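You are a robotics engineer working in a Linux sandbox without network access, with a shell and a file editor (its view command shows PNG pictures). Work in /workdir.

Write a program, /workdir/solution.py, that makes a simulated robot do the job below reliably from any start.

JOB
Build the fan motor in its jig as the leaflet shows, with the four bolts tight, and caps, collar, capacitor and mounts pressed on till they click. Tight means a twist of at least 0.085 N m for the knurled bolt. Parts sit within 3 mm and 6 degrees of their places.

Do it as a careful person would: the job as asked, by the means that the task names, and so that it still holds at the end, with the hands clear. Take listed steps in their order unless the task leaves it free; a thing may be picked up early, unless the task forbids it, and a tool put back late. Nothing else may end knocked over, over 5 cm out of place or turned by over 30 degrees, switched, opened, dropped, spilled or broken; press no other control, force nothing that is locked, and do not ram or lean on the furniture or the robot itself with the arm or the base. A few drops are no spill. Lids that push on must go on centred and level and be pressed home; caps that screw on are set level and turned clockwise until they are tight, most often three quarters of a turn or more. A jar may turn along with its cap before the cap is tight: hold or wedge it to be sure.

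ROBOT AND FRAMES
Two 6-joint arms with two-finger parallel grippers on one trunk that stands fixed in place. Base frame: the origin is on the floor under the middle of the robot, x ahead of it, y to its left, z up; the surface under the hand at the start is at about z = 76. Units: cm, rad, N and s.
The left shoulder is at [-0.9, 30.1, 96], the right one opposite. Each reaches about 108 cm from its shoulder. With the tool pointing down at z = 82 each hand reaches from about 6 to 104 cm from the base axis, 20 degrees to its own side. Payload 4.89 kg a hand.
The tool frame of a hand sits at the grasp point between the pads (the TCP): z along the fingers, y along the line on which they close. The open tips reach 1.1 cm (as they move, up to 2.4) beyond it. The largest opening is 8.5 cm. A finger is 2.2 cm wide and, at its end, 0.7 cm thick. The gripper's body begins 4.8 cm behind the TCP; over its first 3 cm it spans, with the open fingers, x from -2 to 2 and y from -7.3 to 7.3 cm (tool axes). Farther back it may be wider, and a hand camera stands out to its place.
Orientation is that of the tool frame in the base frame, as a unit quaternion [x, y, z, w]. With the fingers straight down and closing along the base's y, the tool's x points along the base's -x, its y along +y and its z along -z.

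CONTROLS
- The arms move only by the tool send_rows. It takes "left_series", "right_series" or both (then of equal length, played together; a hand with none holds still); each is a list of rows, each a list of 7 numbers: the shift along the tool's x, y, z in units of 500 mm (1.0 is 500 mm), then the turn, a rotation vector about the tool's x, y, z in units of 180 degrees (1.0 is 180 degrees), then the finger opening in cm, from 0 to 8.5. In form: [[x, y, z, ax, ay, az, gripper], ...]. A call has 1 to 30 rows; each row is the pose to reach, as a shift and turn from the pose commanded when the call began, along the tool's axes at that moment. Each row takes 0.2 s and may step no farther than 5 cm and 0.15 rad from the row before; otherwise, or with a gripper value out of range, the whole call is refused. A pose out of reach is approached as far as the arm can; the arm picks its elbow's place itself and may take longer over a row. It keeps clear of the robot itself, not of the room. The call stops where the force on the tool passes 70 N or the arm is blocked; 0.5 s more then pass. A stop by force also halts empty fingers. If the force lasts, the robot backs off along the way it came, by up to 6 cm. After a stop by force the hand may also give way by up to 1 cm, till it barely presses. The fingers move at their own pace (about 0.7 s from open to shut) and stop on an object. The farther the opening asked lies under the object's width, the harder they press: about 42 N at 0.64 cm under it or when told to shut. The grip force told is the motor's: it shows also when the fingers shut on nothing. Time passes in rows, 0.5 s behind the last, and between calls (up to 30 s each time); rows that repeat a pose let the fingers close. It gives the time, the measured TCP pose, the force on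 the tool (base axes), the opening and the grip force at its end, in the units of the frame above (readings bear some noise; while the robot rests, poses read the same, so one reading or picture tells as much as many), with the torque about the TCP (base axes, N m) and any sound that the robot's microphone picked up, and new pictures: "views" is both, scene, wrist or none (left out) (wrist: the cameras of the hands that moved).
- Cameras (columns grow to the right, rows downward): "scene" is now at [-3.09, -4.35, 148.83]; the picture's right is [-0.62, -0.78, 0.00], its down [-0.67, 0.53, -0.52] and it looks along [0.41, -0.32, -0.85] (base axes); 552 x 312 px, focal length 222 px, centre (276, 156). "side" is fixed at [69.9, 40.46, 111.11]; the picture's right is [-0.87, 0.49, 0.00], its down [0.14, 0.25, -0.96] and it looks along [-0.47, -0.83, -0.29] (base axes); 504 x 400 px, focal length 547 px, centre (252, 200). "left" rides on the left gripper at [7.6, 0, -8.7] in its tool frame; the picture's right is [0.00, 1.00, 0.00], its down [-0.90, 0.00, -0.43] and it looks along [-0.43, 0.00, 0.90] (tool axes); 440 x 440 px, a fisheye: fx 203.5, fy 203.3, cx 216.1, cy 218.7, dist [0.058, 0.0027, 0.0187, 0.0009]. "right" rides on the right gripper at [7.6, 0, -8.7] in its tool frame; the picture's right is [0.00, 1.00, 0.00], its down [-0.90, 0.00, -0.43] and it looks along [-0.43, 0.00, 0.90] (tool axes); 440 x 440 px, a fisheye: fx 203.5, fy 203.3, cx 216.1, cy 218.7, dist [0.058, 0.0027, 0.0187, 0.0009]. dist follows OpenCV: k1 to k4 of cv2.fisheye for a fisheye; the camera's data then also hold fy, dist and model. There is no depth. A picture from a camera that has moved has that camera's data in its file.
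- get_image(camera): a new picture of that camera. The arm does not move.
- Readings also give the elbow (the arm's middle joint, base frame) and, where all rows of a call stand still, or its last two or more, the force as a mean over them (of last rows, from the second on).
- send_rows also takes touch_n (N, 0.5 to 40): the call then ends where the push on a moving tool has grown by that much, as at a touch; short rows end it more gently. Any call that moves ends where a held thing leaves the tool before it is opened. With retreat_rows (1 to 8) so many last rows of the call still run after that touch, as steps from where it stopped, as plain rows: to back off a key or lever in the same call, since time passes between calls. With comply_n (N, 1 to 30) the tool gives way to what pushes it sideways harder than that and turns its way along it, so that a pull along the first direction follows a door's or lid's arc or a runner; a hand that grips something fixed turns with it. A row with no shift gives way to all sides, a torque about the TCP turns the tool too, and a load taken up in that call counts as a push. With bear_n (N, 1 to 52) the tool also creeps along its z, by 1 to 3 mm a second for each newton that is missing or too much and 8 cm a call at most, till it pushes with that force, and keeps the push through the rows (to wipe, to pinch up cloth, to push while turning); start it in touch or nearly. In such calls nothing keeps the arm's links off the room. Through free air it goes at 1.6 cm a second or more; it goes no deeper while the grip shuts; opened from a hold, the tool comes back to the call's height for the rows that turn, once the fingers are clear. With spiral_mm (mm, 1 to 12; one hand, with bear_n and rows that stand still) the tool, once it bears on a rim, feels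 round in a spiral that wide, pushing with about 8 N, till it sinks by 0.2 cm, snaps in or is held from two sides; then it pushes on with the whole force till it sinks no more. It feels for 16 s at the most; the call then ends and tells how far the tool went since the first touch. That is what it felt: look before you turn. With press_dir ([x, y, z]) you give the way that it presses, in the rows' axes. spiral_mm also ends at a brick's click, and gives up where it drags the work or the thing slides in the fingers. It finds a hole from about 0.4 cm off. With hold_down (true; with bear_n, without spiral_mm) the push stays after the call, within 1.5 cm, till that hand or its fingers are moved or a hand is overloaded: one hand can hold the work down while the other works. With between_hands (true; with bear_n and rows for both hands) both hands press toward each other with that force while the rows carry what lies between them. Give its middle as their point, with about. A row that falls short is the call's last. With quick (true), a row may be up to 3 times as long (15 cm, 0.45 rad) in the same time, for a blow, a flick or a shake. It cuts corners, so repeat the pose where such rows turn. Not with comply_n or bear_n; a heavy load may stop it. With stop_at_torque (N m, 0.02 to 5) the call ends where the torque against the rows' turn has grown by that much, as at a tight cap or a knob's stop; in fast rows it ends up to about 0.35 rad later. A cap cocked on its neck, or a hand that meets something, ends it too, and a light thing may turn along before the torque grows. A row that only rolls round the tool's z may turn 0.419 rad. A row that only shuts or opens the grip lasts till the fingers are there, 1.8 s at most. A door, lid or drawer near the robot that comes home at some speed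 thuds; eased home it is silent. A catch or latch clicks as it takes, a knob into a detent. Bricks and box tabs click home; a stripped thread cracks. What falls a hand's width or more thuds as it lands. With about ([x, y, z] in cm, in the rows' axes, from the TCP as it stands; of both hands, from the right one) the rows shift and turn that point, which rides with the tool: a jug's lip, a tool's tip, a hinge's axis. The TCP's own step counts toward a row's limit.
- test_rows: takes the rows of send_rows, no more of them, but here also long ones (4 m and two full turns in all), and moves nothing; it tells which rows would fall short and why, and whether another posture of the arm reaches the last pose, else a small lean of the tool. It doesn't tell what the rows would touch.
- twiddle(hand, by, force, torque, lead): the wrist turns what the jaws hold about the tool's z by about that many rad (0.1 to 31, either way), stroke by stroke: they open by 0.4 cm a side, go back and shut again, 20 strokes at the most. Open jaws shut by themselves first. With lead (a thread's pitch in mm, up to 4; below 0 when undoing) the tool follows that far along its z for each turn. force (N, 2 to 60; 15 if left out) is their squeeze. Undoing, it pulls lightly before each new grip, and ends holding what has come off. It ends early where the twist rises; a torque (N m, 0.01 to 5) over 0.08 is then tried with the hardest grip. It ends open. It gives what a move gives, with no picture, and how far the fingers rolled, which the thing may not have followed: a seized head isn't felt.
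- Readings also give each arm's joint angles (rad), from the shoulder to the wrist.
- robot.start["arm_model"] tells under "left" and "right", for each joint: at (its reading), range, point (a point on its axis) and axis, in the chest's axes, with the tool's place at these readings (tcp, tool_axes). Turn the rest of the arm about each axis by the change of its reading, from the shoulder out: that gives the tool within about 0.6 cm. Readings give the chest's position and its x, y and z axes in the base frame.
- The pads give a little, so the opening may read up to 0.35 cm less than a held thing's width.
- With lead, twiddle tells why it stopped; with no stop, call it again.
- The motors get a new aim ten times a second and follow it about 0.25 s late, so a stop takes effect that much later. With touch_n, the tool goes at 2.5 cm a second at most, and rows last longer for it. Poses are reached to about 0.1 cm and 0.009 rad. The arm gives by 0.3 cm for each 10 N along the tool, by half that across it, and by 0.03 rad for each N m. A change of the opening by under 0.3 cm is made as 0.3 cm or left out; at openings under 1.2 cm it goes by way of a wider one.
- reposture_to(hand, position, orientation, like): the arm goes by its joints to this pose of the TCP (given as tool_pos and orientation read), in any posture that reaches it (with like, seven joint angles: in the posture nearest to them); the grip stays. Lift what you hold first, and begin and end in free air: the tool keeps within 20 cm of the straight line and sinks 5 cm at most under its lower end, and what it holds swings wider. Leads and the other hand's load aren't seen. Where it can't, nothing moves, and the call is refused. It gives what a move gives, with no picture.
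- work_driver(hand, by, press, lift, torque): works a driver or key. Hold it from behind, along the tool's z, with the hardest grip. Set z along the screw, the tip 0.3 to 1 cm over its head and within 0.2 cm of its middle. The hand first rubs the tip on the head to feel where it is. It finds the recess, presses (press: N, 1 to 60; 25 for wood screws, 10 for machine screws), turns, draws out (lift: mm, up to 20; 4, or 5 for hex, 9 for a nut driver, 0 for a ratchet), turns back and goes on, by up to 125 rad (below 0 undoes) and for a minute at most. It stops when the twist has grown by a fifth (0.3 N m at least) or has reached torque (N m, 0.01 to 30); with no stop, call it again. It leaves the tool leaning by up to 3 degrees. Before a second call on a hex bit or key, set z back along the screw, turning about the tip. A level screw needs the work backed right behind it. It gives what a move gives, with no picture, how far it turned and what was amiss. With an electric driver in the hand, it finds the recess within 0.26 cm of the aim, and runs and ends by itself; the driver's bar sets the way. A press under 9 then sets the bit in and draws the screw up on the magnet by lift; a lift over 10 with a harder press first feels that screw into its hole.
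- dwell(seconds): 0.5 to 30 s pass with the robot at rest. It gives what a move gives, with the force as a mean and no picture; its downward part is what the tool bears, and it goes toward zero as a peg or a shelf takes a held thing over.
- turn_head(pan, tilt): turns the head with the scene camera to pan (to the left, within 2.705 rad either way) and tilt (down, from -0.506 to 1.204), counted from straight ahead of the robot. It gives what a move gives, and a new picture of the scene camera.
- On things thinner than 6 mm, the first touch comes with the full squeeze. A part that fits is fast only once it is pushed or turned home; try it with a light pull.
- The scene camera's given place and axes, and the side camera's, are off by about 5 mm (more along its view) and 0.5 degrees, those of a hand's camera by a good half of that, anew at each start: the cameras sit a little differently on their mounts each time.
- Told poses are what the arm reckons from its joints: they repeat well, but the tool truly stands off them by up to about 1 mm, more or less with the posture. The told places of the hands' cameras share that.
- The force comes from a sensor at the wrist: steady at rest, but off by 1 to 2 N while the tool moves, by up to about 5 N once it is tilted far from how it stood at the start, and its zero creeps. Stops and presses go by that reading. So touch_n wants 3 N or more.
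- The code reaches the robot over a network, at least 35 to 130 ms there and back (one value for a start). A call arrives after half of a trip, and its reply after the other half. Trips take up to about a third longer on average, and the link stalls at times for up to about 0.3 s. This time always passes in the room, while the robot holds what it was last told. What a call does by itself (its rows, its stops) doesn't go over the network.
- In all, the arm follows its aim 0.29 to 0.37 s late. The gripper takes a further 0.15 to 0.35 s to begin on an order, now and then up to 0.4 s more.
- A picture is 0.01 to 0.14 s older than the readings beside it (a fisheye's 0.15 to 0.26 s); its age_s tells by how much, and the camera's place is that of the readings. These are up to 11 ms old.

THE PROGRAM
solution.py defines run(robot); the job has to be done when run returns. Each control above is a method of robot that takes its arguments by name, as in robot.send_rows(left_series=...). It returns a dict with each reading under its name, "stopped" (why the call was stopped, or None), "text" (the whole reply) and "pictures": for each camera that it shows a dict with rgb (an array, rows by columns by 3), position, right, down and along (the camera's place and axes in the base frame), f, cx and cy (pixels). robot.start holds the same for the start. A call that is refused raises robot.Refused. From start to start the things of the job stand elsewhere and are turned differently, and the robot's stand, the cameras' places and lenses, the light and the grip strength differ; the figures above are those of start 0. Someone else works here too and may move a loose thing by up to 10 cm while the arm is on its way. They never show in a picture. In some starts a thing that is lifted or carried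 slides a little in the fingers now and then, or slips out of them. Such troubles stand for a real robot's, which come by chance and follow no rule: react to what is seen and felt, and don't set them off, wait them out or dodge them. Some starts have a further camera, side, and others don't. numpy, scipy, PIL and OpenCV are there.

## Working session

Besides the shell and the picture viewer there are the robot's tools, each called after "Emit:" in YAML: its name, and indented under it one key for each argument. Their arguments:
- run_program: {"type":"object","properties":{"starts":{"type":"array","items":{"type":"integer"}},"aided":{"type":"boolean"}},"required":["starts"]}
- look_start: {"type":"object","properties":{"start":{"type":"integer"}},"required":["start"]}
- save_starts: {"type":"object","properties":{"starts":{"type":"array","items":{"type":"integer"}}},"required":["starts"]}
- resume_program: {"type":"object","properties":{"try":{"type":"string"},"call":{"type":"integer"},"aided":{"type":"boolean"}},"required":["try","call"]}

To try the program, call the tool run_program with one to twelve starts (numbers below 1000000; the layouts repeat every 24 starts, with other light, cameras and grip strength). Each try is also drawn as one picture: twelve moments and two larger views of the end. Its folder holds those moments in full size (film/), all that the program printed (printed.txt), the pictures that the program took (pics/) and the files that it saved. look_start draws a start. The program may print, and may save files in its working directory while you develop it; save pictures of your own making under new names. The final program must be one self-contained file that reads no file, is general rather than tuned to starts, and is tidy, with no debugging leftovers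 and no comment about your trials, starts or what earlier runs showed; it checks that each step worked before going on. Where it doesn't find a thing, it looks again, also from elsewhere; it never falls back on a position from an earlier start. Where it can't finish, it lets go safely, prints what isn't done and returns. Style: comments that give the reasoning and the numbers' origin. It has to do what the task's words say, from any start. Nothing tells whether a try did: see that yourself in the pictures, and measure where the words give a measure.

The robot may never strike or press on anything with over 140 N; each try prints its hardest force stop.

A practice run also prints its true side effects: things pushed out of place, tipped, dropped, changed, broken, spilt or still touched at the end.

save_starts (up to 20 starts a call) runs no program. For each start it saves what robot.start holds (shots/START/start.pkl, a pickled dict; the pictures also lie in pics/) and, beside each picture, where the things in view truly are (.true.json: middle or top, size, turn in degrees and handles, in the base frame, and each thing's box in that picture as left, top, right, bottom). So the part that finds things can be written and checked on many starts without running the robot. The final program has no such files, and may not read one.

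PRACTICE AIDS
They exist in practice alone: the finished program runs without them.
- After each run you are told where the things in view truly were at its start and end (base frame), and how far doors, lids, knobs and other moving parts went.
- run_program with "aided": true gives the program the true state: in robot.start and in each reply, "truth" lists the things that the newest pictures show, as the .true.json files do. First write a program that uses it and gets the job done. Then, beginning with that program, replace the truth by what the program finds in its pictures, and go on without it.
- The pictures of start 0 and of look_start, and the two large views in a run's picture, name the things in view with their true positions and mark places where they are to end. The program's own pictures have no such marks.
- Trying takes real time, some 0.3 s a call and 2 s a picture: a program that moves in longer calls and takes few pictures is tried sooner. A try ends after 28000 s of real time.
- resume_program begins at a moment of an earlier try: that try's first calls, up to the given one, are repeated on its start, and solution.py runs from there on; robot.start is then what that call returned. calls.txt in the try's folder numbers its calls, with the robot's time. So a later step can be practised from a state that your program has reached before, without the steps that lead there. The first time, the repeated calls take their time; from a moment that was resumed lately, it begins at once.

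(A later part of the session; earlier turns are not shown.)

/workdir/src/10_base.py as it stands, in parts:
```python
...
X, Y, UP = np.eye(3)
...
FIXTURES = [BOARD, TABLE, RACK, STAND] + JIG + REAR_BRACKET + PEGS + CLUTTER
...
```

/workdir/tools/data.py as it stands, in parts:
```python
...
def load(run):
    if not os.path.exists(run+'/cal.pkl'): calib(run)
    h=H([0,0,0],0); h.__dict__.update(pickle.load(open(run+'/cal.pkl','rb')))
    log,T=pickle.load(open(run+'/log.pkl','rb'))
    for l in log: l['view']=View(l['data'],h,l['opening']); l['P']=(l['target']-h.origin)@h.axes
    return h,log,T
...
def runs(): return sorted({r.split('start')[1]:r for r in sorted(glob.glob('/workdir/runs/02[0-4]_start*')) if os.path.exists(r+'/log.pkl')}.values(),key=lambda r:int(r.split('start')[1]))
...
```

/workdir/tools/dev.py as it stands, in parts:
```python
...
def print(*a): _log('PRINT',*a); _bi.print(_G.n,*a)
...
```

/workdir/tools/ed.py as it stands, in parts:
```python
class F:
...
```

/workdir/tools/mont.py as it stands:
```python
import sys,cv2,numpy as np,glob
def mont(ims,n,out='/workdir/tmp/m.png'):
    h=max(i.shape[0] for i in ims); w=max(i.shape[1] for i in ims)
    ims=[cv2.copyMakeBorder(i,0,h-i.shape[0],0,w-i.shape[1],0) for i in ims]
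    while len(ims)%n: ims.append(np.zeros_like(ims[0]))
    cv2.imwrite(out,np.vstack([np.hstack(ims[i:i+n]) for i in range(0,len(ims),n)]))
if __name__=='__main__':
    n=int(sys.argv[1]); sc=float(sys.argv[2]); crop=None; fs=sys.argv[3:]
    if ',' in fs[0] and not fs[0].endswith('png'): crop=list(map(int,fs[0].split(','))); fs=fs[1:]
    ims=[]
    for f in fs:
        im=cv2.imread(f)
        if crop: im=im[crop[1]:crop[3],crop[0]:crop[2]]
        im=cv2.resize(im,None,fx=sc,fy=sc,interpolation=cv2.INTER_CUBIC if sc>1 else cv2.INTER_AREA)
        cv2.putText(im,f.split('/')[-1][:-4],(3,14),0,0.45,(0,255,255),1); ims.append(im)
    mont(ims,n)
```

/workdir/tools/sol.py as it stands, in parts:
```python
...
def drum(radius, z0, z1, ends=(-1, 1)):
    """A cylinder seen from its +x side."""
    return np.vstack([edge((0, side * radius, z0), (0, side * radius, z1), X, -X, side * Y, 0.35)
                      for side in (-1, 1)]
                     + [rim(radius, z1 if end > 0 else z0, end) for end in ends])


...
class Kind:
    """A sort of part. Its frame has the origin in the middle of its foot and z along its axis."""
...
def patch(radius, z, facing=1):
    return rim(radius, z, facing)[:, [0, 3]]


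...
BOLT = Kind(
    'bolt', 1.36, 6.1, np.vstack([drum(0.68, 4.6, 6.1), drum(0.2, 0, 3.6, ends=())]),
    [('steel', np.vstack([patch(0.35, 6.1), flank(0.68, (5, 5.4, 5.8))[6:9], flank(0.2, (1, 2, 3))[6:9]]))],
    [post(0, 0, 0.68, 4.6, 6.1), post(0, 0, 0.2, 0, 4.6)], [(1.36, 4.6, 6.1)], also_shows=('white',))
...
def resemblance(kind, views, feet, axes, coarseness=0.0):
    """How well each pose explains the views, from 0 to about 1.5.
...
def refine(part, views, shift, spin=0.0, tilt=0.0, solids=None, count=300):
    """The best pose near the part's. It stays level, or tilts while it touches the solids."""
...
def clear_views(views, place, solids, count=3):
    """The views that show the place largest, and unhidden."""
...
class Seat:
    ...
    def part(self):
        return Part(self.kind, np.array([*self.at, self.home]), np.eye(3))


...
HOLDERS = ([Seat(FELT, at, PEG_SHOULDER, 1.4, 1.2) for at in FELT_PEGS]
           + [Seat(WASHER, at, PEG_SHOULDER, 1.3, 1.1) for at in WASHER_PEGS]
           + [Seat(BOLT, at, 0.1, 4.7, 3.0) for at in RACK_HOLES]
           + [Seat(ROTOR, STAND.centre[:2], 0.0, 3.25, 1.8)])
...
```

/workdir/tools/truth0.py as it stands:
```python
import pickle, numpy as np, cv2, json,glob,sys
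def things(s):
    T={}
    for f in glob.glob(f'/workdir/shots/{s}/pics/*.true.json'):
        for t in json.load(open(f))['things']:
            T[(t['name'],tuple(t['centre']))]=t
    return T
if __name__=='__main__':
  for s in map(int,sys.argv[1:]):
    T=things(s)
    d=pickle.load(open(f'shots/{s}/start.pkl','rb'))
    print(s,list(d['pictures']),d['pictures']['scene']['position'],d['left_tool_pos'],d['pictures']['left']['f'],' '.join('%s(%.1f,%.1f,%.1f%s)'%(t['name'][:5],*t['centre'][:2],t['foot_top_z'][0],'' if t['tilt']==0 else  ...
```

```bash
cd /workdir && cat src/80_job.py tools/dev.py tmp/dev1.py | head -700; cat tools/build.py tools/ed.py
```

```text
# --------------------------------------------------------------------------------------------------
# The job
# --------------------------------------------------------------------------------------------------

TOUCH = 4            # just over what the force sensor is off by while the tool moves
HEIGHT_PLAY = 0.15   # half of what the job allows; fingertips tell heights to about 0.05
BOLT_TORQUE = 0.085  # N m
TORQUE_NOISE = 0.012


class Job(Bench):
    """Handles the parts."""

    failures = 0   # in the step at hand

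    def stance(self, hand, point, opening, slides=(0,)):
        """The freest upright pose with the fingertips at the point, or slid along their edges."""
        lean, spin, slide = grid(np.r_[0:0.3:0.02], np.arange(24) * np.pi / 12, slides).T
        axes = turn(np.cross(hand.outward(point), UP), lean) @ turn(UP, spin) @ DOWNWARD
        positions = point + slide[:, None] * axes[..., 0] - tip_depth(opening) * axes[..., 2]
        cost = 10 * lean + 5 * np.abs(axes[:, 2, 0]) + np.abs(slide)
        cost[~hand.reaches(positions, axes) | ~hand.reaches(positions + 5 * UP, axes)] = np.inf
        if np.isinf(cost.min()):
            raise Trouble('the jig is out of reach')
        positions, axes, cost = (a[cost < cost.min() + 1] for a in (positions, axes, cost))
        room = hand.clearance(positions + UP, axes, opening, self.solids(), enough=0.8)
        roll = hand.posture(positions, axes)[:, 5]
        best = np.argmin(cost + 3 * (0.8 - room) ** 2 + 0.02 * effort(hand, positions, axes)
                         + 0.3 * np.maximum(np.abs(roll) - 1.5, 0))
        return positions[best], axes[best]

    def feel(self, point, opening, rise, slides=(0,)):
        """Comes down on the point from so far above it. Returns how much higher the tips touch."""
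        hand = self.hands[0]
        position, axes = self.stance(hand, point, opening, slides)
        self.go(hand, position + rise * UP, axes, opening)
        hand.line(position - 0.6 * UP, step=0.3, touch=TOUCH)
        return hand.tips()[2] - point[2]

    def settle_in(self):
        """Finds the bench and the parts, and calibrates the hands at the jig."""
        views = [self.find_frame()]
        main, helper = self.hands
        self.hands = [main]
        views += self.overviews(STATIONS)
        self.calibrate(main, views)
        self.take_stock(views)
        views = self.measure_jig(main)
        excess = self.feel(BOSS_TOP * UP, 1.8, 1.5)
        main.shift(3 * UP)
        if abs(excess) > 0.3:
            raise Trouble('the rear bracket is not felt where it is seen')
        adjust(main, views, np.zeros((len(views), 3)), main.origin[2] + excess)
        helper.origin, helper.axes = main.origin, main.axes
        # Close to one shoulder, all is within that arm's reach and the other would meet it.
        if length((main.origin - SHOULDER * main.mirror)[:2]) > 60:
            try:
                self.measure_jig(helper)
                self.hands.append(helper)
            except Trouble as trouble:
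                print(f'Going on without the {helper.name} hand: {trouble}.')

    # Picking and placing

    def ways_to_rest(self, kind, solids):
        """The goals at which a part can wait to be taken anew, the handiest first."""
        spots = free_spots(self.hands[0], kind, solids)
        taken = [holder_of(part) for part in self.loose or []]
        goals = [seated(seat) for seat in HOLDERS if seat.kind is kind and seat not in taken]
        if kind not in (ROTOR, BOLT):
            goals.append(standing(kind, spots))
        return goals + [lying(kind, spots)] * kind.is_round

    def best_move(self, part, first_goal=None):
        """A move to the first goal, or else to a place where the part is easier to take."""
        solids = self.solids(but=part)
        goals = self.ways_to_rest(part.kind, solids)
        for goal in [first_goal] * bool(first_goal) + goals:
            best = None
            for hand in self.hands:   # the helper is only called if it does clearly better
                bound = best.cost - 0.6 if best else COST_MAX
                if bound > 0:
                    best = plan(hand, part, goal, solids, goal is goals[-1], bound,
                                0.4 * self.failures) or best
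            if best:
                return best
        return None

    def pick(self, move, part, views):
        """Takes the part, after a last look from just above it."""
        hand, kind = move.hand, part.kind
        position, axes = tool_pose(move.held, move.start)
        way = unit(UP - axes[2, 1] * axes[:, 1])   # upward, along the pads
        top = max(solid.corners()[:, 2].max() for solid in part.solids())
        tips = position + axes[:, 2] * tip_depth(move.width)
        rise = top - tips[2] + 2.0
        self.go(hand, position + rise * way, axes, move.opening)
        view = hand.picture()
        seen = refine(part, [view], 0.6, count=150)
        if seen.score < 0.55 * part.score or length(seen.centre - part.centre) > 0.45:
            raise Trouble(f'the {kind.name} has moved')
        correction = refine(part, views + [view, view], 0.1, count=40).centre - part.centre
        hand.line(position + correction + (rise - 1.0) * way)
        hand.line(position + correction, step=0.4, rest=2, touch=TOUCH)
        miss = (hand.pose()[0] - position - correction) @ axes
        if length(miss) > 0.3:
            hand.shift(rise * way)
            raise Trouble(f'the fingers met something on their way to the {kind.name}')
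        width = hand.grip(move.width - kind.squeeze)
        if not -min(0.4, kind.squeeze) < width - move.width < 0.25:
            hand.grip(move.opening)
            hand.shift(rise * way)
            raise Trouble(f'the fingers shut to {width:.2f} cm on the {kind.name}')
        # The pads centre the part between them; along them it stays where it was.
        hand.held = Part(kind, move.held.foot - miss * [1, 0, 1], move.held.axes)
        self.loose.remove(part)
        hand.shift(lift_of(holder_of(part)) * UP, step=1.0)

    def place(self, move):
        """Lowers the held part until it bears, feeling for the hole if need be, and lets it go."""
        hand, seat, kind = move.hand, move.seat, move.end.kind
        position, axes = tool_pose(hand.held, move.end)
        lift = lift_of(seat)
        self.go(hand, position + lift * UP, axes)
        hand.line(position - (0.2 if seat else 0.05) * UP, step=0.25, touch=TOUCH)
        for spiral_mm in (3, 4, 4, None) if seat else (None,):
            off = hand.pose()[0] - position
            short, astray = off[2], length(off[:2]) > 0.6
            if short < (seat.caught - seat.home if seat else 0.7) and not astray:
                break
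            if spiral_mm is None or astray or short > lift - 0.4:
                hand.line(hand.pose()[0] + max(lift - short, 1) * UP, step=1.0)
                raise Trouble(f'the {kind.name} does not go down to its place')
            hand.bear(10, spiral_mm)
            hand.line(hand.pose()[0])
            hand.line(np.append(hand.pose()[0][:2], position[2] - 0.2), step=0.25, touch=TOUCH)
        hand.held = None
        hand.grip(move.opening)
        top = max(move.end.foot[2] + short + kind.height, seat.mouth if seat else kind.width)
        hand.shift((top + 1.5 - hand.tips()[2]) * UP, step=1.5)
        return short

    def set_aside(self, move):
        self.place(move)
        end = move.end
        if end.axes[2, 2] > 0.3 and not move.seat:   # it has righted itself
            end = resting(end.kind, end.centre * [1, 1, 0], tilt_to(end.axes[:, 2]).T @ end.axes)
        self.loose.append(end)

    def put_down(self, move):
        """Sets the part aside that a hand still holds after a move went wrong."""
        hand, held, solids = move.hand, move.hand.held, self.solids()
        for goal in self.ways_to_rest(held.kind, solids):
            options = Options(hand, -held.foot[None] @ held.axes, held.axes.T[None], move.width, goal)
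            columns, costs = options.cheapest(np.array([0]), np.array([COST_MAX]), move.opening, solids)
            if np.isfinite(costs[0]):
                move.end, move.seat = options.parts[columns[0]], goal.seat
                return self.set_aside(move)
        raise Trouble(f'there is no room to put the {held.kind.name} down')

    # Pressing and screwing

    def press_home(self, seat, short):
        """Pushes the part home with the fingertips. Returns how far its top is felt too high."""
        hand, top = self.hands[0], np.array([*seat.at, seat.home + seat.kind.height])
        rise = max(short, seat.mouth - top[2]) + 0.8
        slides = (-0.6, -0.3, 0, 0.3, 0.6) if seat.kind is MOUNT else (0,)
        excess = self.feel(top, seat.tips, rise, slides)
        forces = {'loose': [10, 20], 'thread': []}.get(seat.fit, [20, 30, 40, 50, 52])
        clicked = seat.fit != 'click'
        while forces and excess > -2 * HEIGHT_PLAY:
            clicked = clicked or any(hand.sounds for hand in self.hands)
            if clicked and excess < 0.6 * HEIGHT_PLAY:
                break
            hand.bear(forces[0])
            before, excess = excess, hand.tips()[2] - top[2]
            if before - excess < 0.15:
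                forces.pop(0)
        hand.line(hand.pose()[0] + (rise - excess + 0.5) * UP, step=1.5)
        return excess

    def tighten(self, seat):
        """Screws a bolt in by its knurled head. Returns the twist that it has taken."""
        hand, opening = self.hands[0], BOLT.width + 0.8
        # The pads take the head's upper part, so that the fingers' links pass over the shaft.
        position, axes = self.stance(hand, np.array([*seat.at, 9.2]), opening)
        self.go(hand, position + 2 * UP, axes, opening)
        blocked, twist = hand.line(position, step=0.4, rest=2, touch=TOUCH), 0.0

        def roll_left():
            return ROLL_MAX + hand.posture(*hand.aimed_pose())[5]

        for _ in range(0 if blocked else 12):   # the thread takes about six turns
            # A light grip runs the bolt down; the hand sinks with it, 0.7 mm a turn.
            hand.roll_back(position, 2 * ROLL_MAX - roll_left(), opening, BOLT.width - 0.6)
            if not hand.roll(2 * ROLL_MAX, sink=0.04, stop_at_torque=0.055):
                continue
            # The hardest grip tightens it in short steps. The pads slip on the knurl before the
            # thread comes to harm, so the twist that counts is that of the highest readings.
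            hand.roll_back(position, max(3 - roll_left(), 0), opening, 0.0)
            readings = [0.0]
            while len(readings) < 18 and twist < BOLT_TORQUE + 3 * TORQUE_NOISE:
                hand.roll(0.15)
                readings.append(hand.reading('ft_torque')[2])
                twist = np.mean(sorted(readings)[-2:])
                if len(readings) > 3 and twist < 0.04:
                    break
            if twist > BOLT_TORQUE + TORQUE_NOISE:
                break
        hand.grip(opening)
        hand.shift(2.5 * UP)
        return twist

    # The steps

    def confirm(self, part):
        found, views = self.examine(part)
        if not found:
            self.loose = None
            raise Trouble(f'the {part.kind.name} is no longer where it was seen')
        return found, views

    def bring(self, seat, patience):
        """Moves a part for the seat: onto it if it can, else to where it is easier to take.

        Returns how far over its home it was let go, or None if it is not there yet."""
        if not any(part.kind is seat.kind for part in self.loose or []):
            self.take_stock()
        parts = [part for part in self.loose if part.kind is seat.kind]
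        if not parts:
            self.failures += 2
            raise Trouble(f'the {seat.kind.name} is not to be seen')
        # Of two alike, the one nearer the jig goes first: the growing motor will hem it in.
        part, views = self.confirm(min(parts, key=lambda part: length(part.centre)))
        lean_max = LEAN_MAX if seat.kind is BOLT or not patience else 0.3
        move = self.best_move(part, None if part.leaning else seated(seat, lean_max))
        neighbours = sorted((other for other in self.loose if other is not part),
                            key=lambda other: other.distance(part.centre) - other.kind.height / 2)
        for neighbour in neighbours[:3]:
            if not move:
                part, views = self.confirm(neighbour)
                move = self.best_move(part)
        if not move:
            raise Trouble(f'the fingers cannot get at the {seat.kind.name}')
        try:
            self.pick(move, part, views)
            for hand in self.hands:
                hand.sounds.clear()
            return self.place(move) if move.seat is seat else self.set_aside(move)
        except Trouble:
            hand = move.hand
            if hand.held and hand.grip(hand.asked_opening) > move.width - min(0.4, 0.8 * part.kind.squeeze):
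                self.put_down(move)
            elif hand.held:   # it has dropped, and may lie anywhere
                hand.held = self.loose = None
            raise

    def finish(self, seat, short):
        """Makes a part fast on its seat. Returns whether there is one."""
        for _ in range(3):
            tight = seat.fit != 'thread' or self.tighten(seat) > BOLT_TORQUE + TORQUE_NOISE
            excess = self.press_home(seat, short)
            if excess < -HEIGHT_PLAY or (tight and excess < HEIGHT_PLAY):
                return excess > -HEIGHT_PLAY
            short = excess
        raise Trouble(f'the {seat.kind.name} stays loose or too high ({excess:.2f} cm)')

    def do_step(self, seat):
        self.failures = 0
        for attempt in range(14):
            try:
                short = self.bring(seat, patience=attempt < 4)
            except Trouble as trouble:
                self.failures += 1
                if self.failures > 6 or any(hand.held for hand in self.hands):
                    raise
                print(f'Trying again: {trouble}.')
                continue
            if short is not None:
                if self.finish(seat, short):
                    return
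                print(f'Trying again: the {seat.kind.name} is not felt in its place.')
                self.loose = None
        raise Trouble(f'the {seat.kind.name} could not be brought to its place')

    def build(self):
        self.settle_in()
        while self.steps:
            self.do_step(self.steps[0])
            self.fitted.append(self.steps.pop(0).part())


def run(robot):
    job = Job(robot)
    try:
        job.build()
        print('The fan motor is built.')
    except Trouble as trouble:
        print(f'Stopped: {trouble}. Not done:', ', '.join(seat.kind.name for seat in job.steps))
    for hand in job.unparked:
        hand.park(job.solids())
# ---- development wrapper ----
import pickle as _pk, time as _tm, os as _os, traceback as _tb, builtins as _bi
np.set_printoptions(precision=2,suppress=True,linewidth=200)
_KN={s.kind.name:s.kind for s in STEPS}; _TN={'black cap':'black','brass cap':'brass'}
class _P(_pk.Pickler):
    def persistent_id(s,o): return o.name if isinstance(o,Kind) else None
class _U(_pk.Unpickler):
    def persistent_load(s,n): return _KN[n]
def _dump(o,f): _P(open(f,'wb')).dump(o)
def _pt(p): return None if p is None else (p.kind,p.foot,p.axes,p.score)
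class _G: n=0; t=0; truth=[]; pics=[]; tag=''; job=None; stop=None; t0=_tm.time()
def _log(*a):
    with open('log.txt','a') as f: _bi.print(_G.n,'%.0f'%_G.t,*a,file=f)
def print(*a): _log('PRINT',*a); _bi.print(_G.n,*a)
class _Proxy:
    def __init__(s,r): s.r=r; s.start=r.start; s.Refused=r.Refused
    def __getattr__(s,k):
        def f(**a):
            try: r=getattr(s.r,k)(**a)
            except s.Refused as e: _log('REFUSED',k,e); raise
            _G.n+=1; _G.t=r.get('time',_G.t)
            if r.get('pictures'): _G.truth=r.get('truth',[])
            ex=[l[:230] for l in r['text'].split('\n') if l and not l.startswith(('left_','right_','chest','time','head','left joints','right joints','truth'))]
            if k!='get_image' and ex and not (len(ex)<3 and ('as was asked' in ' '.join(ex) or 'amount asked' in ' '.join(ex)) and 'heard' not in ' '.join(ex)): _log('   ',k,{x:a[x] for x in a if 'series' not in x and x!='press_dir'},*ex)
            return r
        return f
def _terr(hand,p):
    c=[((t['centre']-hand.origin)@hand.axes-p.centre,t['tilt']) for t in _G.truth if _TN.get(p.kind.name,p.kind.name) in t['name']]
    return 'TRUE%s T%d'%min(c,key=lambda e:length(e[0])) if c else ''
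def _ps(p): return '%s %s T%.0f s%.2f'%(p.kind.name,p.centre,np.degrees(np.arccos(np.clip(p.axes[2,2],-1,1))),p.score)
def _wrap(cls,name):
    def d(f):
        o=getattr(cls,name); setattr(cls,name,lambda s,*a,**k:f(o,s,*a,**k))
    return d
@_wrap(Hand,'picture')
def _(o,s):
    v=o(s); _G.pics.append(dict(n=_G.n,tag=_G.tag,hand=s.name,data={k:x for k,x in v.data.items() if k!='rgb'},opening=v.opening,frame=(s.origin,s.axes,s.camera_error,s.balance),held=_pt(s.held),truth=_G.truth)); return v
@_wrap(Hand,'bear')
def _(o,s,*a,**k):
    r=o(s,*a,**k); _log('   bear',a,s.tips(),s.force(),s.opening()); return r
@_wrap(Hand,'line')
def _(o,s,*a,**k):
    if k.get('touch') and s.held and _G.tag=='place' and _INHAND:
        s.picture(); _G.tag='placing'; p,ax=s.pose(); _log('   inhand',_terr(s,Part(s.held.kind,p+ax@s.held.foot,ax@s.held.axes)),'w',s.opening())
    r=o(s,*a,**k)
    if k.get('touch') and (r or s.held):
        p,ax=s.pose(); _log('   touch',r,*(('foot',p+ax@s.held.foot) if s.held else ('tips',s.tips())),s.force())
    return r
_INHAND=True
@_wrap(Bench,'take_stock')
def _(o,s,*a):
    _G.tag='survey'; o(s,*a); _log('STOCK',len(s.loose),'/',len(s.steps),' | '.join('%s(%.0f,%.0f T%.0f %.2f)'%(p.kind.name[:5],*p.centre[:2],np.degrees(np.arccos(np.clip(p.axes[2,2],-1,1))),p.score) for p in s.loose))
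@_wrap(Bench,'examine')
def _(o,s,p):
    _G.tag=p.kind.name; r=o(s,p); _log(' exam',*((_ps(r[0]),_terr(s.hands[0],r[0])) if r[0] else ('REFUTED',_ps(p)))); return r
@_wrap(Job,'pick')
def _(o,s,m,p,v):
    L=[np.degrees(np.arccos(np.clip(-tool_pose(m.held,e)[1][2,2],-1,1))) for e in (m.start,m.end)]
    _log(' pick',m.hand.name,'c%.1f L%.0f/%.0f op%.1f'%(m.cost,*L,m.opening-m.width),'held',m.held.foot-[0,0,tip_depth(m.width)],'to',m.end.foot,'T%.0f'%np.degrees(np.arccos(min(1,m.end.axes[2,2]))))
    o(s,m,p,v); _log('   w',m.hand.opening(),m.hand.reading('gripper_force'),'miss',m.held.foot-m.hand.held.foot)
@_wrap(Job,'place')
def _(o,s,m,*a,**k):
    _G.tag='place'; return o(s,m,*a,**k)
@_wrap(Job,'do_step')
def _(o,s,seat):
    i=STEPS.index(seat); _log('STEP',i,seat.kind.name,'real %.0f'%(_tm.time()-_G.t0),'cpu %.0f'%_tm.process_time())
    _dump(dict(hands=[{k:x for k,x in h.__dict__.items() if k not in('robot','reply')} for h in s.hands],unparked=[h.name for h in s.unparked],i=i,loose=s.loose and [_pt(p) for p in s.loose],n=_G.n),'state_%d.pkl'%_G.n)
    if i==_G.stop: raise SystemExit
    o(s,seat)
@_wrap(Job,'settle_in')
def _(o,s):
    _G.job=s
    if _RESUME:
        st=_U(open('/workdir/runs/%s/state_%d.pkl'%_RESUME[:2],'rb')).load(); r=s.robot.dwell(seconds=0.5); H={h.name:h for h in s.hands}
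        for d in st['hands']: H[d['name']].__dict__.update(d); H[d['name']].reply=r
        s.hands=[H[d['name']] for d in st['hands']]; s.unparked=[H[n] for n in st['unparked']]; s.steps=STEPS[st['i']:]; s.fitted=[x.part() for x in STEPS[:st['i']]]
        s.loose=st['loose'] and [Part(*p) for p in st['loose']]; _G.n=st['n']+1; _G.stop=_RESUME[2]
        if len(_RESUME)>3:
            _G.n=_RESUME[3]+1; s.loose=None; s.unparked=list(s.hands)
            for h in s.hands: h.aim=h.base_pose(); h.asked_opening=h.opening(); h.held=None
    else:
        o(s)
        for h in s.hands: _log('FRAME',h.name,h.origin,np.degrees(np.arctan2(h.axes[1,0],h.axes[0,0])).round(2),h.camera_error*[1,1,1,100,100,100])
_RESUME=None
_run=run
def run(robot):
    if 'right_tool_pos' not in robot.start: robot.start.update(robot.dwell(seconds=0.5))
    try: _run(_Proxy(robot))
    except SystemExit: pass
    except Exception: print(_tb.format_exc()[-700:])
    finally: _dump(_G.pics,'pics.pkl'); _log('END real %.0f cpu %.0f'%(_tm.time()-_G.t0,_tm.process_time()))
# ---- development wrapper ----
import pickle as _pk, time as _tm, os as _os, traceback as _tb, builtins as _bi
np.set_printoptions(precision=2,suppress=True,linewidth=200)
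_KN={s.kind.name:s.kind for s in STEPS}; _TN={'black cap':'black','brass cap':'brass'}
class _P(_pk.Pickler):
    def persistent_id(s,o): return o.name if isinstance(o,Kind) else None
class _U(_pk.Unpickler):
    def persistent_load(s,n): return _KN[n]
def _dump(o,f): _P(open(f,'wb')).dump(o)
def _pt(p): return None if p is None else (p.kind,p.foot,p.axes,p.score)
class _G: n=0; t=0; truth=[]; pics=[]; tag=''; job=None; stop=None; t0=_tm.time()
def _log(*a):
    with open('log.txt','a') as f: _bi.print(_G.n,'%.0f'%_G.t,*a,file=f)
def print(*a): _log('PRINT',*a); _bi.print(_G.n,*a)
class _Proxy:
    def __init__(s,r): s.r=r; s.start=r.start; s.Refused=r.Refused
    def __getattr__(s,k):
        def f(**a):
            try: r=getattr(s.r,k)(**a)
            except s.Refused as e: _log('REFUSED',k,e); raise
            _G.n+=1; _G.t=r.get('time',_G.t)
            if r.get('pictures'): _G.truth=r.get('truth',[])
            ex=[l[:230] for l in r['text'].split('\n') if l and not l.startswith(('left_','right_','chest','time','head','left joints','right joints','truth'))]
            if k!='get_image' and ex and not (len(ex)<3 and ('as was asked' in ' '.join(ex) or 'amount asked' in ' '.join(ex)) and 'heard' not in ' '.join(ex)): _log('   ',k,{x:a[x] for x in a if 'series' not in x and x!='press_dir'},*ex)
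            return r
        return f
def _terr(hand,p):
    c=[((t['centre']-hand.origin)@hand.axes-p.centre,t['tilt']) for t in _G.truth if _TN.get(p.kind.name,p.kind.name) in t['name']]
    return 'TRUE%s T%d'%min(c,key=lambda e:length(e[0])) if c else ''
def _ps(p): return '%s %s T%.0f s%.2f'%(p.kind.name,p.centre,np.degrees(np.arccos(np.clip(p.axes[2,2],-1,1))),p.score)
def _wrap(cls,name):
    def d(f):
        o=getattr(cls,name); setattr(cls,name,lambda s,*a,**k:f(o,s,*a,**k))
    return d
@_wrap(Hand,'picture')
def _(o,s):
    v=o(s); _G.pics.append(dict(n=_G.n,tag=_G.tag,hand=s.name,data={k:x for k,x in v.data.items() if k!='rgb'},opening=v.opening,frame=(s.origin,s.axes,s.camera_error,s.balance),held=_pt(s.held),truth=_G.truth)); return v
@_wrap(Hand,'bear')
def _(o,s,*a,**k):
    r=o(s,*a,**k); _log('   bear',a,s.tips(),s.force(),s.opening()); return r
@_wrap(Hand,'line')
def _(o,s,*a,**k):
    if k.get('touch') and s.held and _G.tag=='place' and _INHAND:
        s.picture(); _G.tag='placing'; p,ax=s.pose(); _log('   inhand',_terr(s,Part(s.held.kind,p+ax@s.held.foot,ax@s.held.axes)),'w',s.opening())
    r=o(s,*a,**k)
    if k.get('touch') and (r or s.held):
        p,ax=s.pose(); _log('   touch',r,*(('foot',p+ax@s.held.foot) if s.held else ('tips',s.tips())),s.force())
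    return r
_INHAND=True
@_wrap(Bench,'take_stock')
def _(o,s,*a):
    _G.tag='survey'; o(s,*a); _log('STOCK',len(s.loose),'/',len(s.steps),' | '.join('%s(%.0f,%.0f T%.0f %.2f)'%(p.kind.name[:5],*p.centre[:2],np.degrees(np.arccos(np.clip(p.axes[2,2],-1,1))),p.score) for p in s.loose))
@_wrap(Bench,'examine')
def _(o,s,p):
    _G.tag=p.kind.name; r=o(s,p); _log(' exam',*((_ps(r[0]),_terr(s.hands[0],r[0])) if r[0] else ('REFUTED',_ps(p)))); return r
@_wrap(Job,'pick')
def _(o,s,m,p,v):
    L=[np.degrees(np.arccos(np.clip(-tool_pose(m.held,e)[1][2,2],-1,1))) for e in (m.start,m.end)]
    _log(' pick',m.hand.name,'c%.1f L%.0f/%.0f op%.1f'%(m.cost,*L,m.opening-m.width),'held',m.held.foot-[0,0,tip_depth(m.width)],'to',m.end.foot,'T%.0f'%np.degrees(np.arccos(min(1,m.end.axes[2,2]))))
    o(s,m,p,v); _log('   w',m.hand.opening(),m.hand.reading('gripper_force'),'miss',m.held.foot-m.hand.held.foot)
@_wrap(Job,'place')
def _(o,s,m,*a,**k):
    _G.tag='place'; return o(s,m,*a,**k)
@_wrap(Job,'do_step')
def _(o,s,seat):
    i=STEPS.index(seat); _log('STEP',i,seat.kind.name,'real %.0f'%(_tm.time()-_G.t0),'cpu %.0f'%_tm.process_time())
    _dump(dict(hands=[{k:x for k,x in h.__dict__.items() if k not in('robot','reply')} for h in s.hands],unparked=[h.name for h in s.unparked],i=i,loose=s.loose and [_pt(p) for p in s.loose],n=_G.n),'state_%d.pkl'%_G.n)
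    if i==_G.stop: raise SystemExit
    o(s,seat)
@_wrap(Job,'settle_in')
def _(o,s):
    _G.job=s
    if _RESUME:
        st=_U(open('/workdir/runs/%s/state_%d.pkl'%_RESUME[:2],'rb')).load(); r=s.robot.dwell(seconds=0.5); H={h.name:h for h in s.hands}
        for d in st['hands']: H[d['name']].__dict__.update(d); H[d['name']].reply=r
        s.hands=[H[d['name']] for d in st['hands']]; s.unparked=[H[n] for n in st['unparked']]; s.steps=STEPS[st['i']:]; s.fitted=[x.part() for x in STEPS[:st['i']]]
        s.loose=st['loose'] and [Part(*p) for p in st['loose']]; _G.n=st['n']+1; _G.stop=_RESUME[2]
        if len(_RESUME)>3:
            _G.n=_RESUME[3]+1; s.loose=None; s.unparked=list(s.hands)
            for h in s.hands: h.aim=h.base_pose(); h.asked_opening=h.opening(); h.held=None
    else:
        o(s)
        for h in s.hands: _log('FRAME',h.name,h.origin,np.degrees(np.arctan2(h.axes[1,0],h.axes[0,0])).round(2),h.camera_error*[1,1,1,100,100,100])
_RESUME=None
_run=run
def run(robot):
    if 'right_tool_pos' not in robot.start: robot.start.update(robot.dwell(seconds=0.5))
    try: _run(_Proxy(robot))
    except SystemExit: pass
    except Exception: print(_tb.format_exc()[-700:])
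    finally: _dump(_G.pics,'pics.pkl'); _log('END real %.0f cpu %.0f'%(_tm.time()-_G.t0,_tm.process_time()))
_RESUME=('024_start7',393,None,404)
def print(*a):
    _log('PRINT',*a); _bi.print(_G.n,*a)
    if _G.job.failures>2: exit()
import glob,sys
src='\n\n'.join(open(f).read() for f in sorted(glob.glob('/workdir/src/[0-9]*.py')))
open('/workdir/tools/sol.py','w').write(src)
if len(sys.argv)>1:
    open('/workdir/solution.py','w').write(src+('' if sys.argv[1]=='final' else '\n\n'+open(sys.argv[1]).read()))
class F:
    def __init__(s,n):
        import glob; s.p=glob.glob('/workdir/src/%s*'%n)[0] if n[0].isdigit() else '/workdir/'+n; s.s=open(s.p).read()
    def r(s,a,b):
        assert s.s.count(a)==1,(s.p,s.s.count(a),a); s.s=s.s.replace(a,b); open(s.p,'w').write(s.s); return s
    def between(s,a,b,new):
        i=s.s.index(a); j=s.s.index(b,i) if b else len(s.s); s.s=s.s[:i]+new+s.s[j:]; open(s.p,'w').write(s.s); return s
```

```bash
cd /workdir && cat tools/tsurvey.py tools/rl.py; ls runs; cat tools/lay.py | head -40
```

```text
from data import *
TN={BLACK_CAP:'black',BRASS_CAP:'brass'}
def pdots(v,p):
    ax=p.axes
    if p.kind.is_round:
        side=unit(np.cross(ax[:,2],v.position-p.foot)); ax=np.stack([np.cross(side,ax[:,2]),side,ax[:,2]],-1)
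    return dots(v,p.kind.outline,p.foot,ax)
def err(p,h,T):
    c=[(length((t['centre']-h.origin)@h.axes-p.centre),t['tilt']) for t in T if TN.get(p.kind,p.kind.name) in t['name']]
    return min(c) if c else (99,0)
if __name__=='__main__':
  for r in runs():
    h,log,T=load(r); vs=[l['view'] for l in log if l['tag'] in('survey',)]+[log[0]['view'],log[5]['view']]; t0=time.time(); out=[]
    for p in census([s.kind for s in STEPS],vs,FIXTURES,CLUTTER+JIG,[],[]):
        e,tt=err(p,h,T)
        out.append('%s %.2f(%.0f,%.0f T%.0f)'%(p.kind.name[:5],p.score,*p.centre[:2],np.degrees(np.arccos(min(1,p.axes[2,2]))))+('*%.2f/T%d'%(e,tt) if e<2 else ''))
    print(r,len(out),round(time.time()-t0),'s',*out,sep=' | ')
from tsurvey import *
KN={s.kind.name:s.kind for s in STEPS}
class U(pickle.Unpickler):
    def persistent_load(s,n): return KN[n]
def rdir(r): return glob.glob('/workdir/runs/%s*'%r)[0]
def pics(r):
    d=rdir(r); P=U(open(d+'/pics.pkl','rb')).load()
    fs=sorted([f for f in glob.glob(d+'/pics/*.png') if not os.path.basename(f).startswith('000') and 'scene' not in f],key=lambda f:int(os.path.basename(f).split('_')[0]))
    assert len(fs)==len(P),(len(fs),len(P))
    for p,f in zip(P,fs): p['file']=f
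    return P
def view(p):
    h=H([0,0,0],0); h.origin,h.axes,h.camera_error,h.balance=p['frame']; p['h']=h
    return View(dict(p['data'],rgb=cv2.imread(p['file'])[...,::-1]),h,p['opening'])
def true(p,name): return [((t['centre']-p['frame'][0])@p['frame'][1],t['tilt'],t['yaw']) for t in p['truth'] if name in t['name']]
def ps(p): return '%s %s T%.0f s%.2f'%(p.kind.name,p.centre.round(2),np.degrees(np.arccos(np.clip(p.axes[2,2],-1,1))),p.score)
002_start1
005_start14
006_start14
007_start0
007_start14
008_start0
009_start19
010_start19
011_start19
012_start19
013_start7
014_start7
015_start7
016_start7
017_start7
018_start7
019_start7
020_start0
020_start1
020_start21
020_start6
021_start0
021_start7
022_start7
023_start7
024_start7
import sys,glob,json,numpy as np
sys.path.insert(0,'/workdir/tools')
from truth0 import things
from scipy.spatial.transform import Rotation as Rot
def allthings(l):
    T={}
    for s in range(l,200,24):
        T.update(things(s))
    return list(T.values())
def bench(ts):
    f=[t for t in ts if 'felt' in t['name']]
    b=[t for t in ts if 'bolt' in t['name']]
    if len(f)==2:
        yaw=np.radians(f[0]['yaw']+90); R=Rot.from_euler('z',yaw).as_matrix()
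        return np.mean([t['centre'] for t in f],0)-R@[-8.5,15.5,1.1],yaw
    if len(b)!=4: return bench(allthings(16))
    yaw=np.radians(b[0]['yaw']+90); R=Rot.from_euler('z',yaw).as_matrix()
    o=np.mean([t['centre'] for t in b],0)-R@[-1.5,-25.5,0]; o[2]=77.2
    return o,yaw
if __name__=='__main__':
    for l in range(24):
        ts=allthings(l)
        try:o,yaw=bench(ts)
        except Exception as e: print(l,'?'); continue
        R=Rot.from_euler('z',yaw).as_matrix()
        print(l,o.round(1)[:2],round(np.degrees(yaw)),' '.join('%s(%.0f,%.0f%s)'%(t['name'][:3]+t['name'].split()[-1][0],*((t['centre']-o)@R)[:2],'' if t['tilt']==0 else ' T%d'%t['tilt']) for t in sorted(ts,key=lambda t:t['name']) if not any(k in t['name'] for k in ('felt','bolt','washer'))))
```

```bash
cd /workdir && cat tools/data.py; cat > tmp/t1.py <<'E'
from rl import *
import dataclasses, sol
V={}
V['cur']=BOLT
V['noshaftpatch']=dataclasses.replace(BOLT,patches=[(p,s[s[:,0,2]>4.6]) for p,s in BOLT.patches])
V['noshaft']=dataclasses.replace(V['noshaftpatch'],outline=BOLT.outline[BOLT.outline[:,0,2]>4.5])
V['toponly']=dataclasses.replace(V['noshaft'],patches=[(p,s[s[:,0,2]>6]) for p,s in BOLT.patches])
for r in runs():
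    h,log,T=load(r); vs=[l['view'] for l in log if l['tag'] in('survey',)]+[log[0]['view'],log[5]['view']]
    for n,k in V.items():
        o=[]
        for seat in HOLDERS:
            if seat.kind is BOLT:
                p=seat.part(); p.kind=k
                o.append(refine(p,clear_views(vs,p.body+UP,FIXTURES),0.15,count=30).score)
        p=HOLDERS[3].part(); p.kind=k; p.foot[0]+=2.25
        print(r,n,np.round(o,2),'empty',round(refine(p,clear_views(vs,p.body+UP,FIXTURES),0.15,count=30).score,2))
E
python3 tools/build.py; ./py tmp/t1.py
```

```text
import sys,pickle,glob,os,time; sys.path.insert(0,'/workdir/tools')
from sol import *
from mont import mont
import lay
np.set_printoptions(precision=3,suppress=True,linewidth=200)
class H:
    def __init__(s,o,yaw,e=np.zeros(6)): s.origin=np.array(o); s.axes=turn(UP,yaw); s.camera_error=np.array(e); s.balance=np.float32(1)
def calib(run,verbose=True):
    s=int(run.split('start')[1]); log,T=pickle.load(open(run+'/log.pkl','rb')); o,yaw=lay.bench(lay.allthings(s%24))
    h=H(o+[0.9,-0.8,0],yaw+0.025); L=[l for l in log if l['tag']=='jig']; t=time.time()
    b,q=bench_offset(View(L[0]['data'],h),2.2,0.05); h.origin=h.origin+h.axes@b[:3]; h.axes=h.axes@turn(UP,b[3])
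    vs=[View(l['data'],h) for l in L]; r=[bench_offset(v,0.9,0.004) for v in vs]
    e=adjust(h,vs,[b[:3] for b,_ in r]); z0=h.origin[2]; e0=h.camera_error.copy()
    e=adjust(h,vs,np.zeros((len(vs),3)),77.2)
    if verbose: print(s,round(q,2),np.array([q for _,q in r]).round(2),'err %.2f'%e,'dz %.2f'%(z0-77.2),(h.origin-o)[:2],'yaw %.3f'%(np.arctan2(h.axes[1,0],h.axes[0,0])-yaw),h.camera_error,e0[:3]-h.camera_error[:3],'%.0fs'%(time.time()-t))
    pickle.dump(h.__dict__,open(run+'/cal.pkl','wb'))
def load(run):
    if not os.path.exists(run+'/cal.pkl'): calib(run)
    h=H([0,0,0],0); h.__dict__.update(pickle.load(open(run+'/cal.pkl','rb')))
    log,T=pickle.load(open(run+'/log.pkl','rb'))
    for l in log: l['view']=View(l['data'],h,l['opening']); l['P']=(l['target']-h.origin)@h.axes
    return h,log,T
def crop(v,P,half,sc,pts=(),text='',gain=1):
    c=np.round(v.project(np.array(P,float))).astype(int); im=cv2.copyMakeBorder(v.data['rgb'][...,::-1],300,300,300,300,0)
    c=np.clip(c,-100,540); im=im[c[1]+300-half:c[1]+300+half,c[0]+300-half:c[0]+300+half]
    im=cv2.convertScaleAbs(cv2.resize(im,None,fx=sc,fy=sc,interpolation=cv2.INTER_CUBIC),alpha=gain)
    for px in pts: cv2.circle(im,tuple(np.round(((px-c+half+.5)*sc-.5)*4).astype(int)),4,(255,255,0),-1,cv2.LINE_AA,2)
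    cv2.putText(im,text,(2,11),0,0.38,(255,255,255),1)
    return im
def dots(v,outline,o=np.zeros(3),ax=np.eye(3)):
    px,n,f=trace(v,outline,np.array(o,float)[None],ax[None]); return px[0][f[0]>0]
def runs(): return sorted({r.split('start')[1]:r for r in sorted(glob.glob('/workdir/runs/02[0-4]_start*')) if os.path.exists(r+'/log.pkl')}.values(),key=lambda r:int(r.split('start')[1]))
if __name__=='__main__':
    for r in runs(): calib(r)
/workdir/runs/020_start0 cur [0.82 0.73 0.7  0.76] empty 0.36
/workdir/runs/020_start0 noshaftpatch [0.89 0.81 0.78 0.85] empty 0.36
/workdir/runs/020_start0 noshaft [1.   0.84 0.81 0.95] empty 0.35
/workdir/runs/020_start0 toponly [1.11 0.98 0.96 1.08] empty 0.39
/workdir/runs/020_start1 cur [1.   0.87 0.9  0.9 ] empty 0.34
/workdir/runs/020_start1 noshaftpatch [1.05 0.91 0.95 0.95] empty 0.36
/workdir/runs/020_start1 noshaft [1.21 1.15 1.12 1.15] empty 0.39
/workdir/runs/020_start1 toponly [1.27 1.22 1.2  1.25] empty 0.44
/workdir/runs/020_start6 cur [0.77 0.69 0.67 0.7 ] empty 0.46
/workdir/runs/020_start6 noshaftpatch [0.85 0.77 0.75 0.79] empty 0.51
/workdir/runs/020_start6 noshaft [0.97 0.77 0.75 0.84] empty 0.49
/workdir/runs/020_start6 toponly [1.11 0.9  0.88 0.98] empty 0.56
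/workdir/runs/020_start21 cur [0.67 0.59 0.72 0.52] empty 0.47
/workdir/runs/020_start21 noshaftpatch [0.76 0.69 0.81 0.63] empty 0.53
/workdir/runs/020_start21 noshaft [0.79 0.68 0.88 0.68] empty 0.47
/workdir/runs/020_start21 toponly [0.94 0.88 1.05 0.87] empty 0.6
```

```bash
cd /workdir && cat > tmp/e.py <<'E'
from ed import F
F('10').r("from dataclasses import dataclass\n","from dataclasses import dataclass, replace\n")
f=F('45')
f.r("""ROTOR = Kind(
""","""BOLT_HEAD = replace(BOLT, outline=drum(0.68, 4.6, 6.1), patches=[('steel', patch(0.35, 6.1))])
ROTOR = Kind(
""")
f.r("""    kind = part.kind

    def poses(trials):""","""    kind = part.kind
    shown = BOLT_HEAD if kind is BOLT and part.upright else kind   # the rest is in a hole

    def poses(trials):""")
f.r("found = resemblance(kind, views, feet, axes, coarseness)","found = resemblance(shown, views, feet, axes, coarseness)")
E
./py tmp/e.py; python3 tools/build.py tmp/dev1.py; ./py tools/tsurvey.py
```

```text
/workdir/runs/020_start0 | 19 | 14 | s | stato 1.21(4,34 T0)*0.02/T0 | front 1.02(7,-12 T0)*0.05/T0 | rotor 0.99(5,15 T0)*0.05/T0 | capac 1.23(-10,-3 T90) | black 1.30(-7,7 T0)*0.03/T0 | brass 1.36(-17,-12 T0)*0.05/T0 | bolt 1.11(-8,-25 T0)*0.12/T0 | bolt 0.98(-4,-25 T0)*0.11/T0 | bolt 0.96(1,-25 T0)*0.07/T0 | bolt 1.08(5,-25 T0)*0.10/T0 | felt  1.34(-8,13 T0)*0.02/T0 | felt  1.27(-8,19 T0)*0.05/T0 | colla 1.38(-1,13 T0)*0.06/T0 | rubbe 1.30(0,-20 T0) | rubbe 1.26(-18,-0 T0) | sleev 1.24(-17,26 T0)*0.02/T0 | sleev 1.06(-19,14 T65)*0.25/T0 | nylon 1.28(-8,23 T0)*0.02/T0 | fibre 1.30(-12,6 T0)*0.03/T0
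/workdir/runs/020_start1 | 19 | 46 | s | stato 1.07(2,35 T0)*0.01/T0 | front 0.99(10,-19 T11)*0.26/T10 | rotor 0.82(9,27 T0)*0.06/T0 | capac 1.25(-11,26 T90) | black 1.23(-16,-4 T0)*0.06/T0 | brass 1.27(-19,-13 T49)*0.10/T46 | bolt 1.27(-8,-25 T0)*0.12/T0 | bolt 1.22(-4,-25 T0)*0.09/T0 | bolt 1.20(1,-25 T0)*0.11/T0 | bolt 1.25(5,-25 T0)*0.10/T0 | felt  1.27(-8,12 T0)*0.05/T0 | felt  1.27(-8,19 T0)*0.02/T0 | colla 1.38(-2,-17 T0)*0.10/T0 | rubbe 1.33(-11,-10 T0) | rubbe 1.30(-7,2 T0) | sleev 1.15(-5,6 T0)*0.10/T0 | sleev 1.10(-18,11 T0)*0.06/T0 | nylon 1.27(-12,21 T0)*0.07/T0 | fibre 1.28(-12,6 T0)*0.03/T0
/workdir/runs/020_start6 | 19 | 34 | s | stato 1.16(4,11 T0)*0.08/T0 | front 1.00(6,-12 T0)*0.07/T0 | rotor 0.87(5,25 T0)*0.11/T0 | capac 1.21(-7,1 T90) | black 1.24(-15,29 T42)*0.13/T42 | brass 1.31(-16,-26 T0)*0.03/T0 | bolt 1.11(-8,-25 T0)*0.17/T0 | bolt 0.90(-4,-25 T0)*0.06/T0 | bolt 0.88(1,-25 T0)*0.06/T0 | bolt 0.98(5,-25 T0)*0.09/T0 | felt  1.31(-8,12 T0)*0.08/T0 | felt  1.30(-9,19 T0)*0.05/T0 | colla 1.23(-20,-3 T90)*0.07/T90 | rubbe 1.32(-5,10 T0) | rubbe 1.31(-6,-6 T0) | sleev 1.19(-6,-10 T0)*0.07/T0 | sleev 1.13(-18,10 T0)*0.05/T0 | nylon 1.05(-20,21 T90)*0.05/T90 | fibre 1.29(-12,5 T0)*0.09/T0
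/workdir/runs/020_start21 | 19 | 46 | s | stato 1.17(3,12 T0)*0.03/T0 | front 0.94(4,-17 T0)*0.06/T0 | rotor 0.84(21,21 T97)*1.59/T92 | capac 1.01(-16,2 T90)*0.04/T90 | black 1.18(-18,29 T34)*0.16/T30 | brass 1.16(-17,-10 T0)*0.08/T0 | bolt 0.94(-8,-25 T0)*0.07/T0 | bolt 0.88(-4,-25 T0)*0.10/T0 | bolt 1.05(1,-25 T0)*0.13/T0 | bolt 0.87(5,-26 T0)*0.10/T0 | felt  1.31(-8,12 T0)*0.10/T0 | felt  1.30(-8,18 T0)*0.04/T0 | colla 1.38(-18,-16 T0)*0.07/T0 | rubbe 1.31(-9,-13 T0) | rubbe 1.34(-10,-2 T0) | sleev 1.16(-3,21 T0)*0.04/T0 | sleev 1.22(-4,11 T0)*0.09/T0 | nylon 1.20(-18,14 T0)*0.09/T0 | fibre 1.28(-12,5 T0)*0.10/T0
```

Emit:
resume_program:
  try: "024_start7"
  call: 404
  aided: true

```text
start 7: the program ran to its end; ended at 975 s after 58 calls; force stops 0; side effects: none; picture: runs/025_start7/film.png
truly, at the start (base frame, cm): sleeve bearing middle [53.4, 2.9, 77.9], turned 81.0 degrees; felt ring middle [54.1, -3.2, 78.3], turned -45.0 degrees; stator middle [60.1, 5.7, 78.9], turned -45.0 degrees; rotor middle [56.2, 14.1, 83.5], turned 32.0 degrees; nylon spacer middle [62.0, -18.1, 77.7], turned 26.0 degrees; fibre washer middle [56.6, -10.6, 78.1], turned -45.0 degrees; front bracket middle [84.3, -13.5, 78.7], turned -25.0 degrees; sleeve bearing middle [43.6, 0.7, 77.9], turned 130.0 degrees; felt ring middle [49.9, 1.1, 78.3], turned -45.0 degrees; black bearing cap middle [52.0, -8.0, 77.7], turned 55.0 degrees; knurled bolt middle [81.2, -29.8, 80.3], turned -45.0 degrees; knurled bolt middle [84.3, -26.7, 80.3], turned -45.0 degrees; knurled bolt middle [87.5, -23.5, 80.3], turned -45.0 degrees; knurled bolt middle [90.7, -20.3, 80.3], turned -45.0 degrees; brass bearing cap middle [67.4, -17.3, 77.7], turned -42.0 degrees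; shaft collar middle [61.0, -10.1, 77.6], turned 120.0 degrees
truly, at the end (base frame, cm): stator middle [69.0, -6.0, 82.4], turned -45.0 degrees; rotor middle [68.9, -6.0, 83.9], turned 16.0 degrees; front bracket middle [68.9, -6.0, 84.4], turned -45.0 degrees; sleeve bearing middle [68.9, -6.0, 86.1], turned 85.0 degrees; felt ring middle [49.9, 1.1, 78.3], turned -45.0 degrees; knurled bolt middle [69.5, -12.9, 80.2], turned -54.0 degrees; knurled bolt middle [68.9, -2.5, 83.8], turned -20.0 degrees; knurled bolt middle [68.9, -9.4, 83.8], turned -99.0 degrees; knurled bolt middle [65.5, -6.0, 83.8], turned 9.0 degrees; brass bearing cap middle [67.4, -17.3, 77.7], turned -42.0 degrees; shaft collar middle [61.0, -10.1, 77.6], turned 120.0 degrees; round capacitor middle [64.2, -12.6, 78.4], turned 117.0 degrees; rubber mount middle [59.1, -24.6, 76.8], turned 135.0 degrees; rubber mount middle [62.3, -2.9, 77.8], turned 47.0 degrees; rear bracket middle [70.3, -4.6, 80.3], turned -45.0 degrees; motor board middle [65.8, -9.2, 78.9], turned -45.0 degrees
truly, parts that move: right table drawer slides from 0 (shut) to 340 (open) mm: 0 at the start, 0 to 0 on the way, 0 at the end; left table drawer slides from 0 (shut) to 340 (open) mm: 0 at the start, 0 to 0 on the way, 0 at the end; socket switch turns from -12 (shut) to 12 (open) degrees: -12 at the start, -12 to -12 on the way, -12 at the end; motor shaft turns from 0 (shut) to 360 (open) degrees: 0 at the start, 0 to 0 on the way, 0 at the end; ring clasp turns from 0 (shut) to 70 (open) degrees: 50 at the start, 50 to 50 on the way, 50 at the end
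462 Trying again: the bolt is not to be seen.
```

```bash
cd /workdir; cat runs/025_start7/log.txt | cut -c1-420
```

```text
405 838 STEP 12 bolt real 1337 cpu 2
407 842     send_rows {} heard: thud
427 881  exam REFUTED bolt [-0.1   6.94  0.52] T84 s0.72
431 888  exam REFUTED rubber mount [11.32 48.05 -0.17] T49 s0.97
456 957  exam REFUTED bolt [-6.35 -6.64  0.52] T84 s0.70
462 975  exam REFUTED bolt [-2.14  6.31  1.77] T56 s0.73
462 975 STOCK 6 / 7 capac(-8,-1 T90 1.21) | brass(-9,-7 T0 1.07) | felt (-8,19 T0 1.25) | colla(-8,3 T0 1.28) | rubbe(-20,-6 T90 1.15) | rubbe(-2,7 T0 1.23)
462 975 PRINT Trying again: the bolt is not to be seen.
462 975 END real 1494 cpu 54
```

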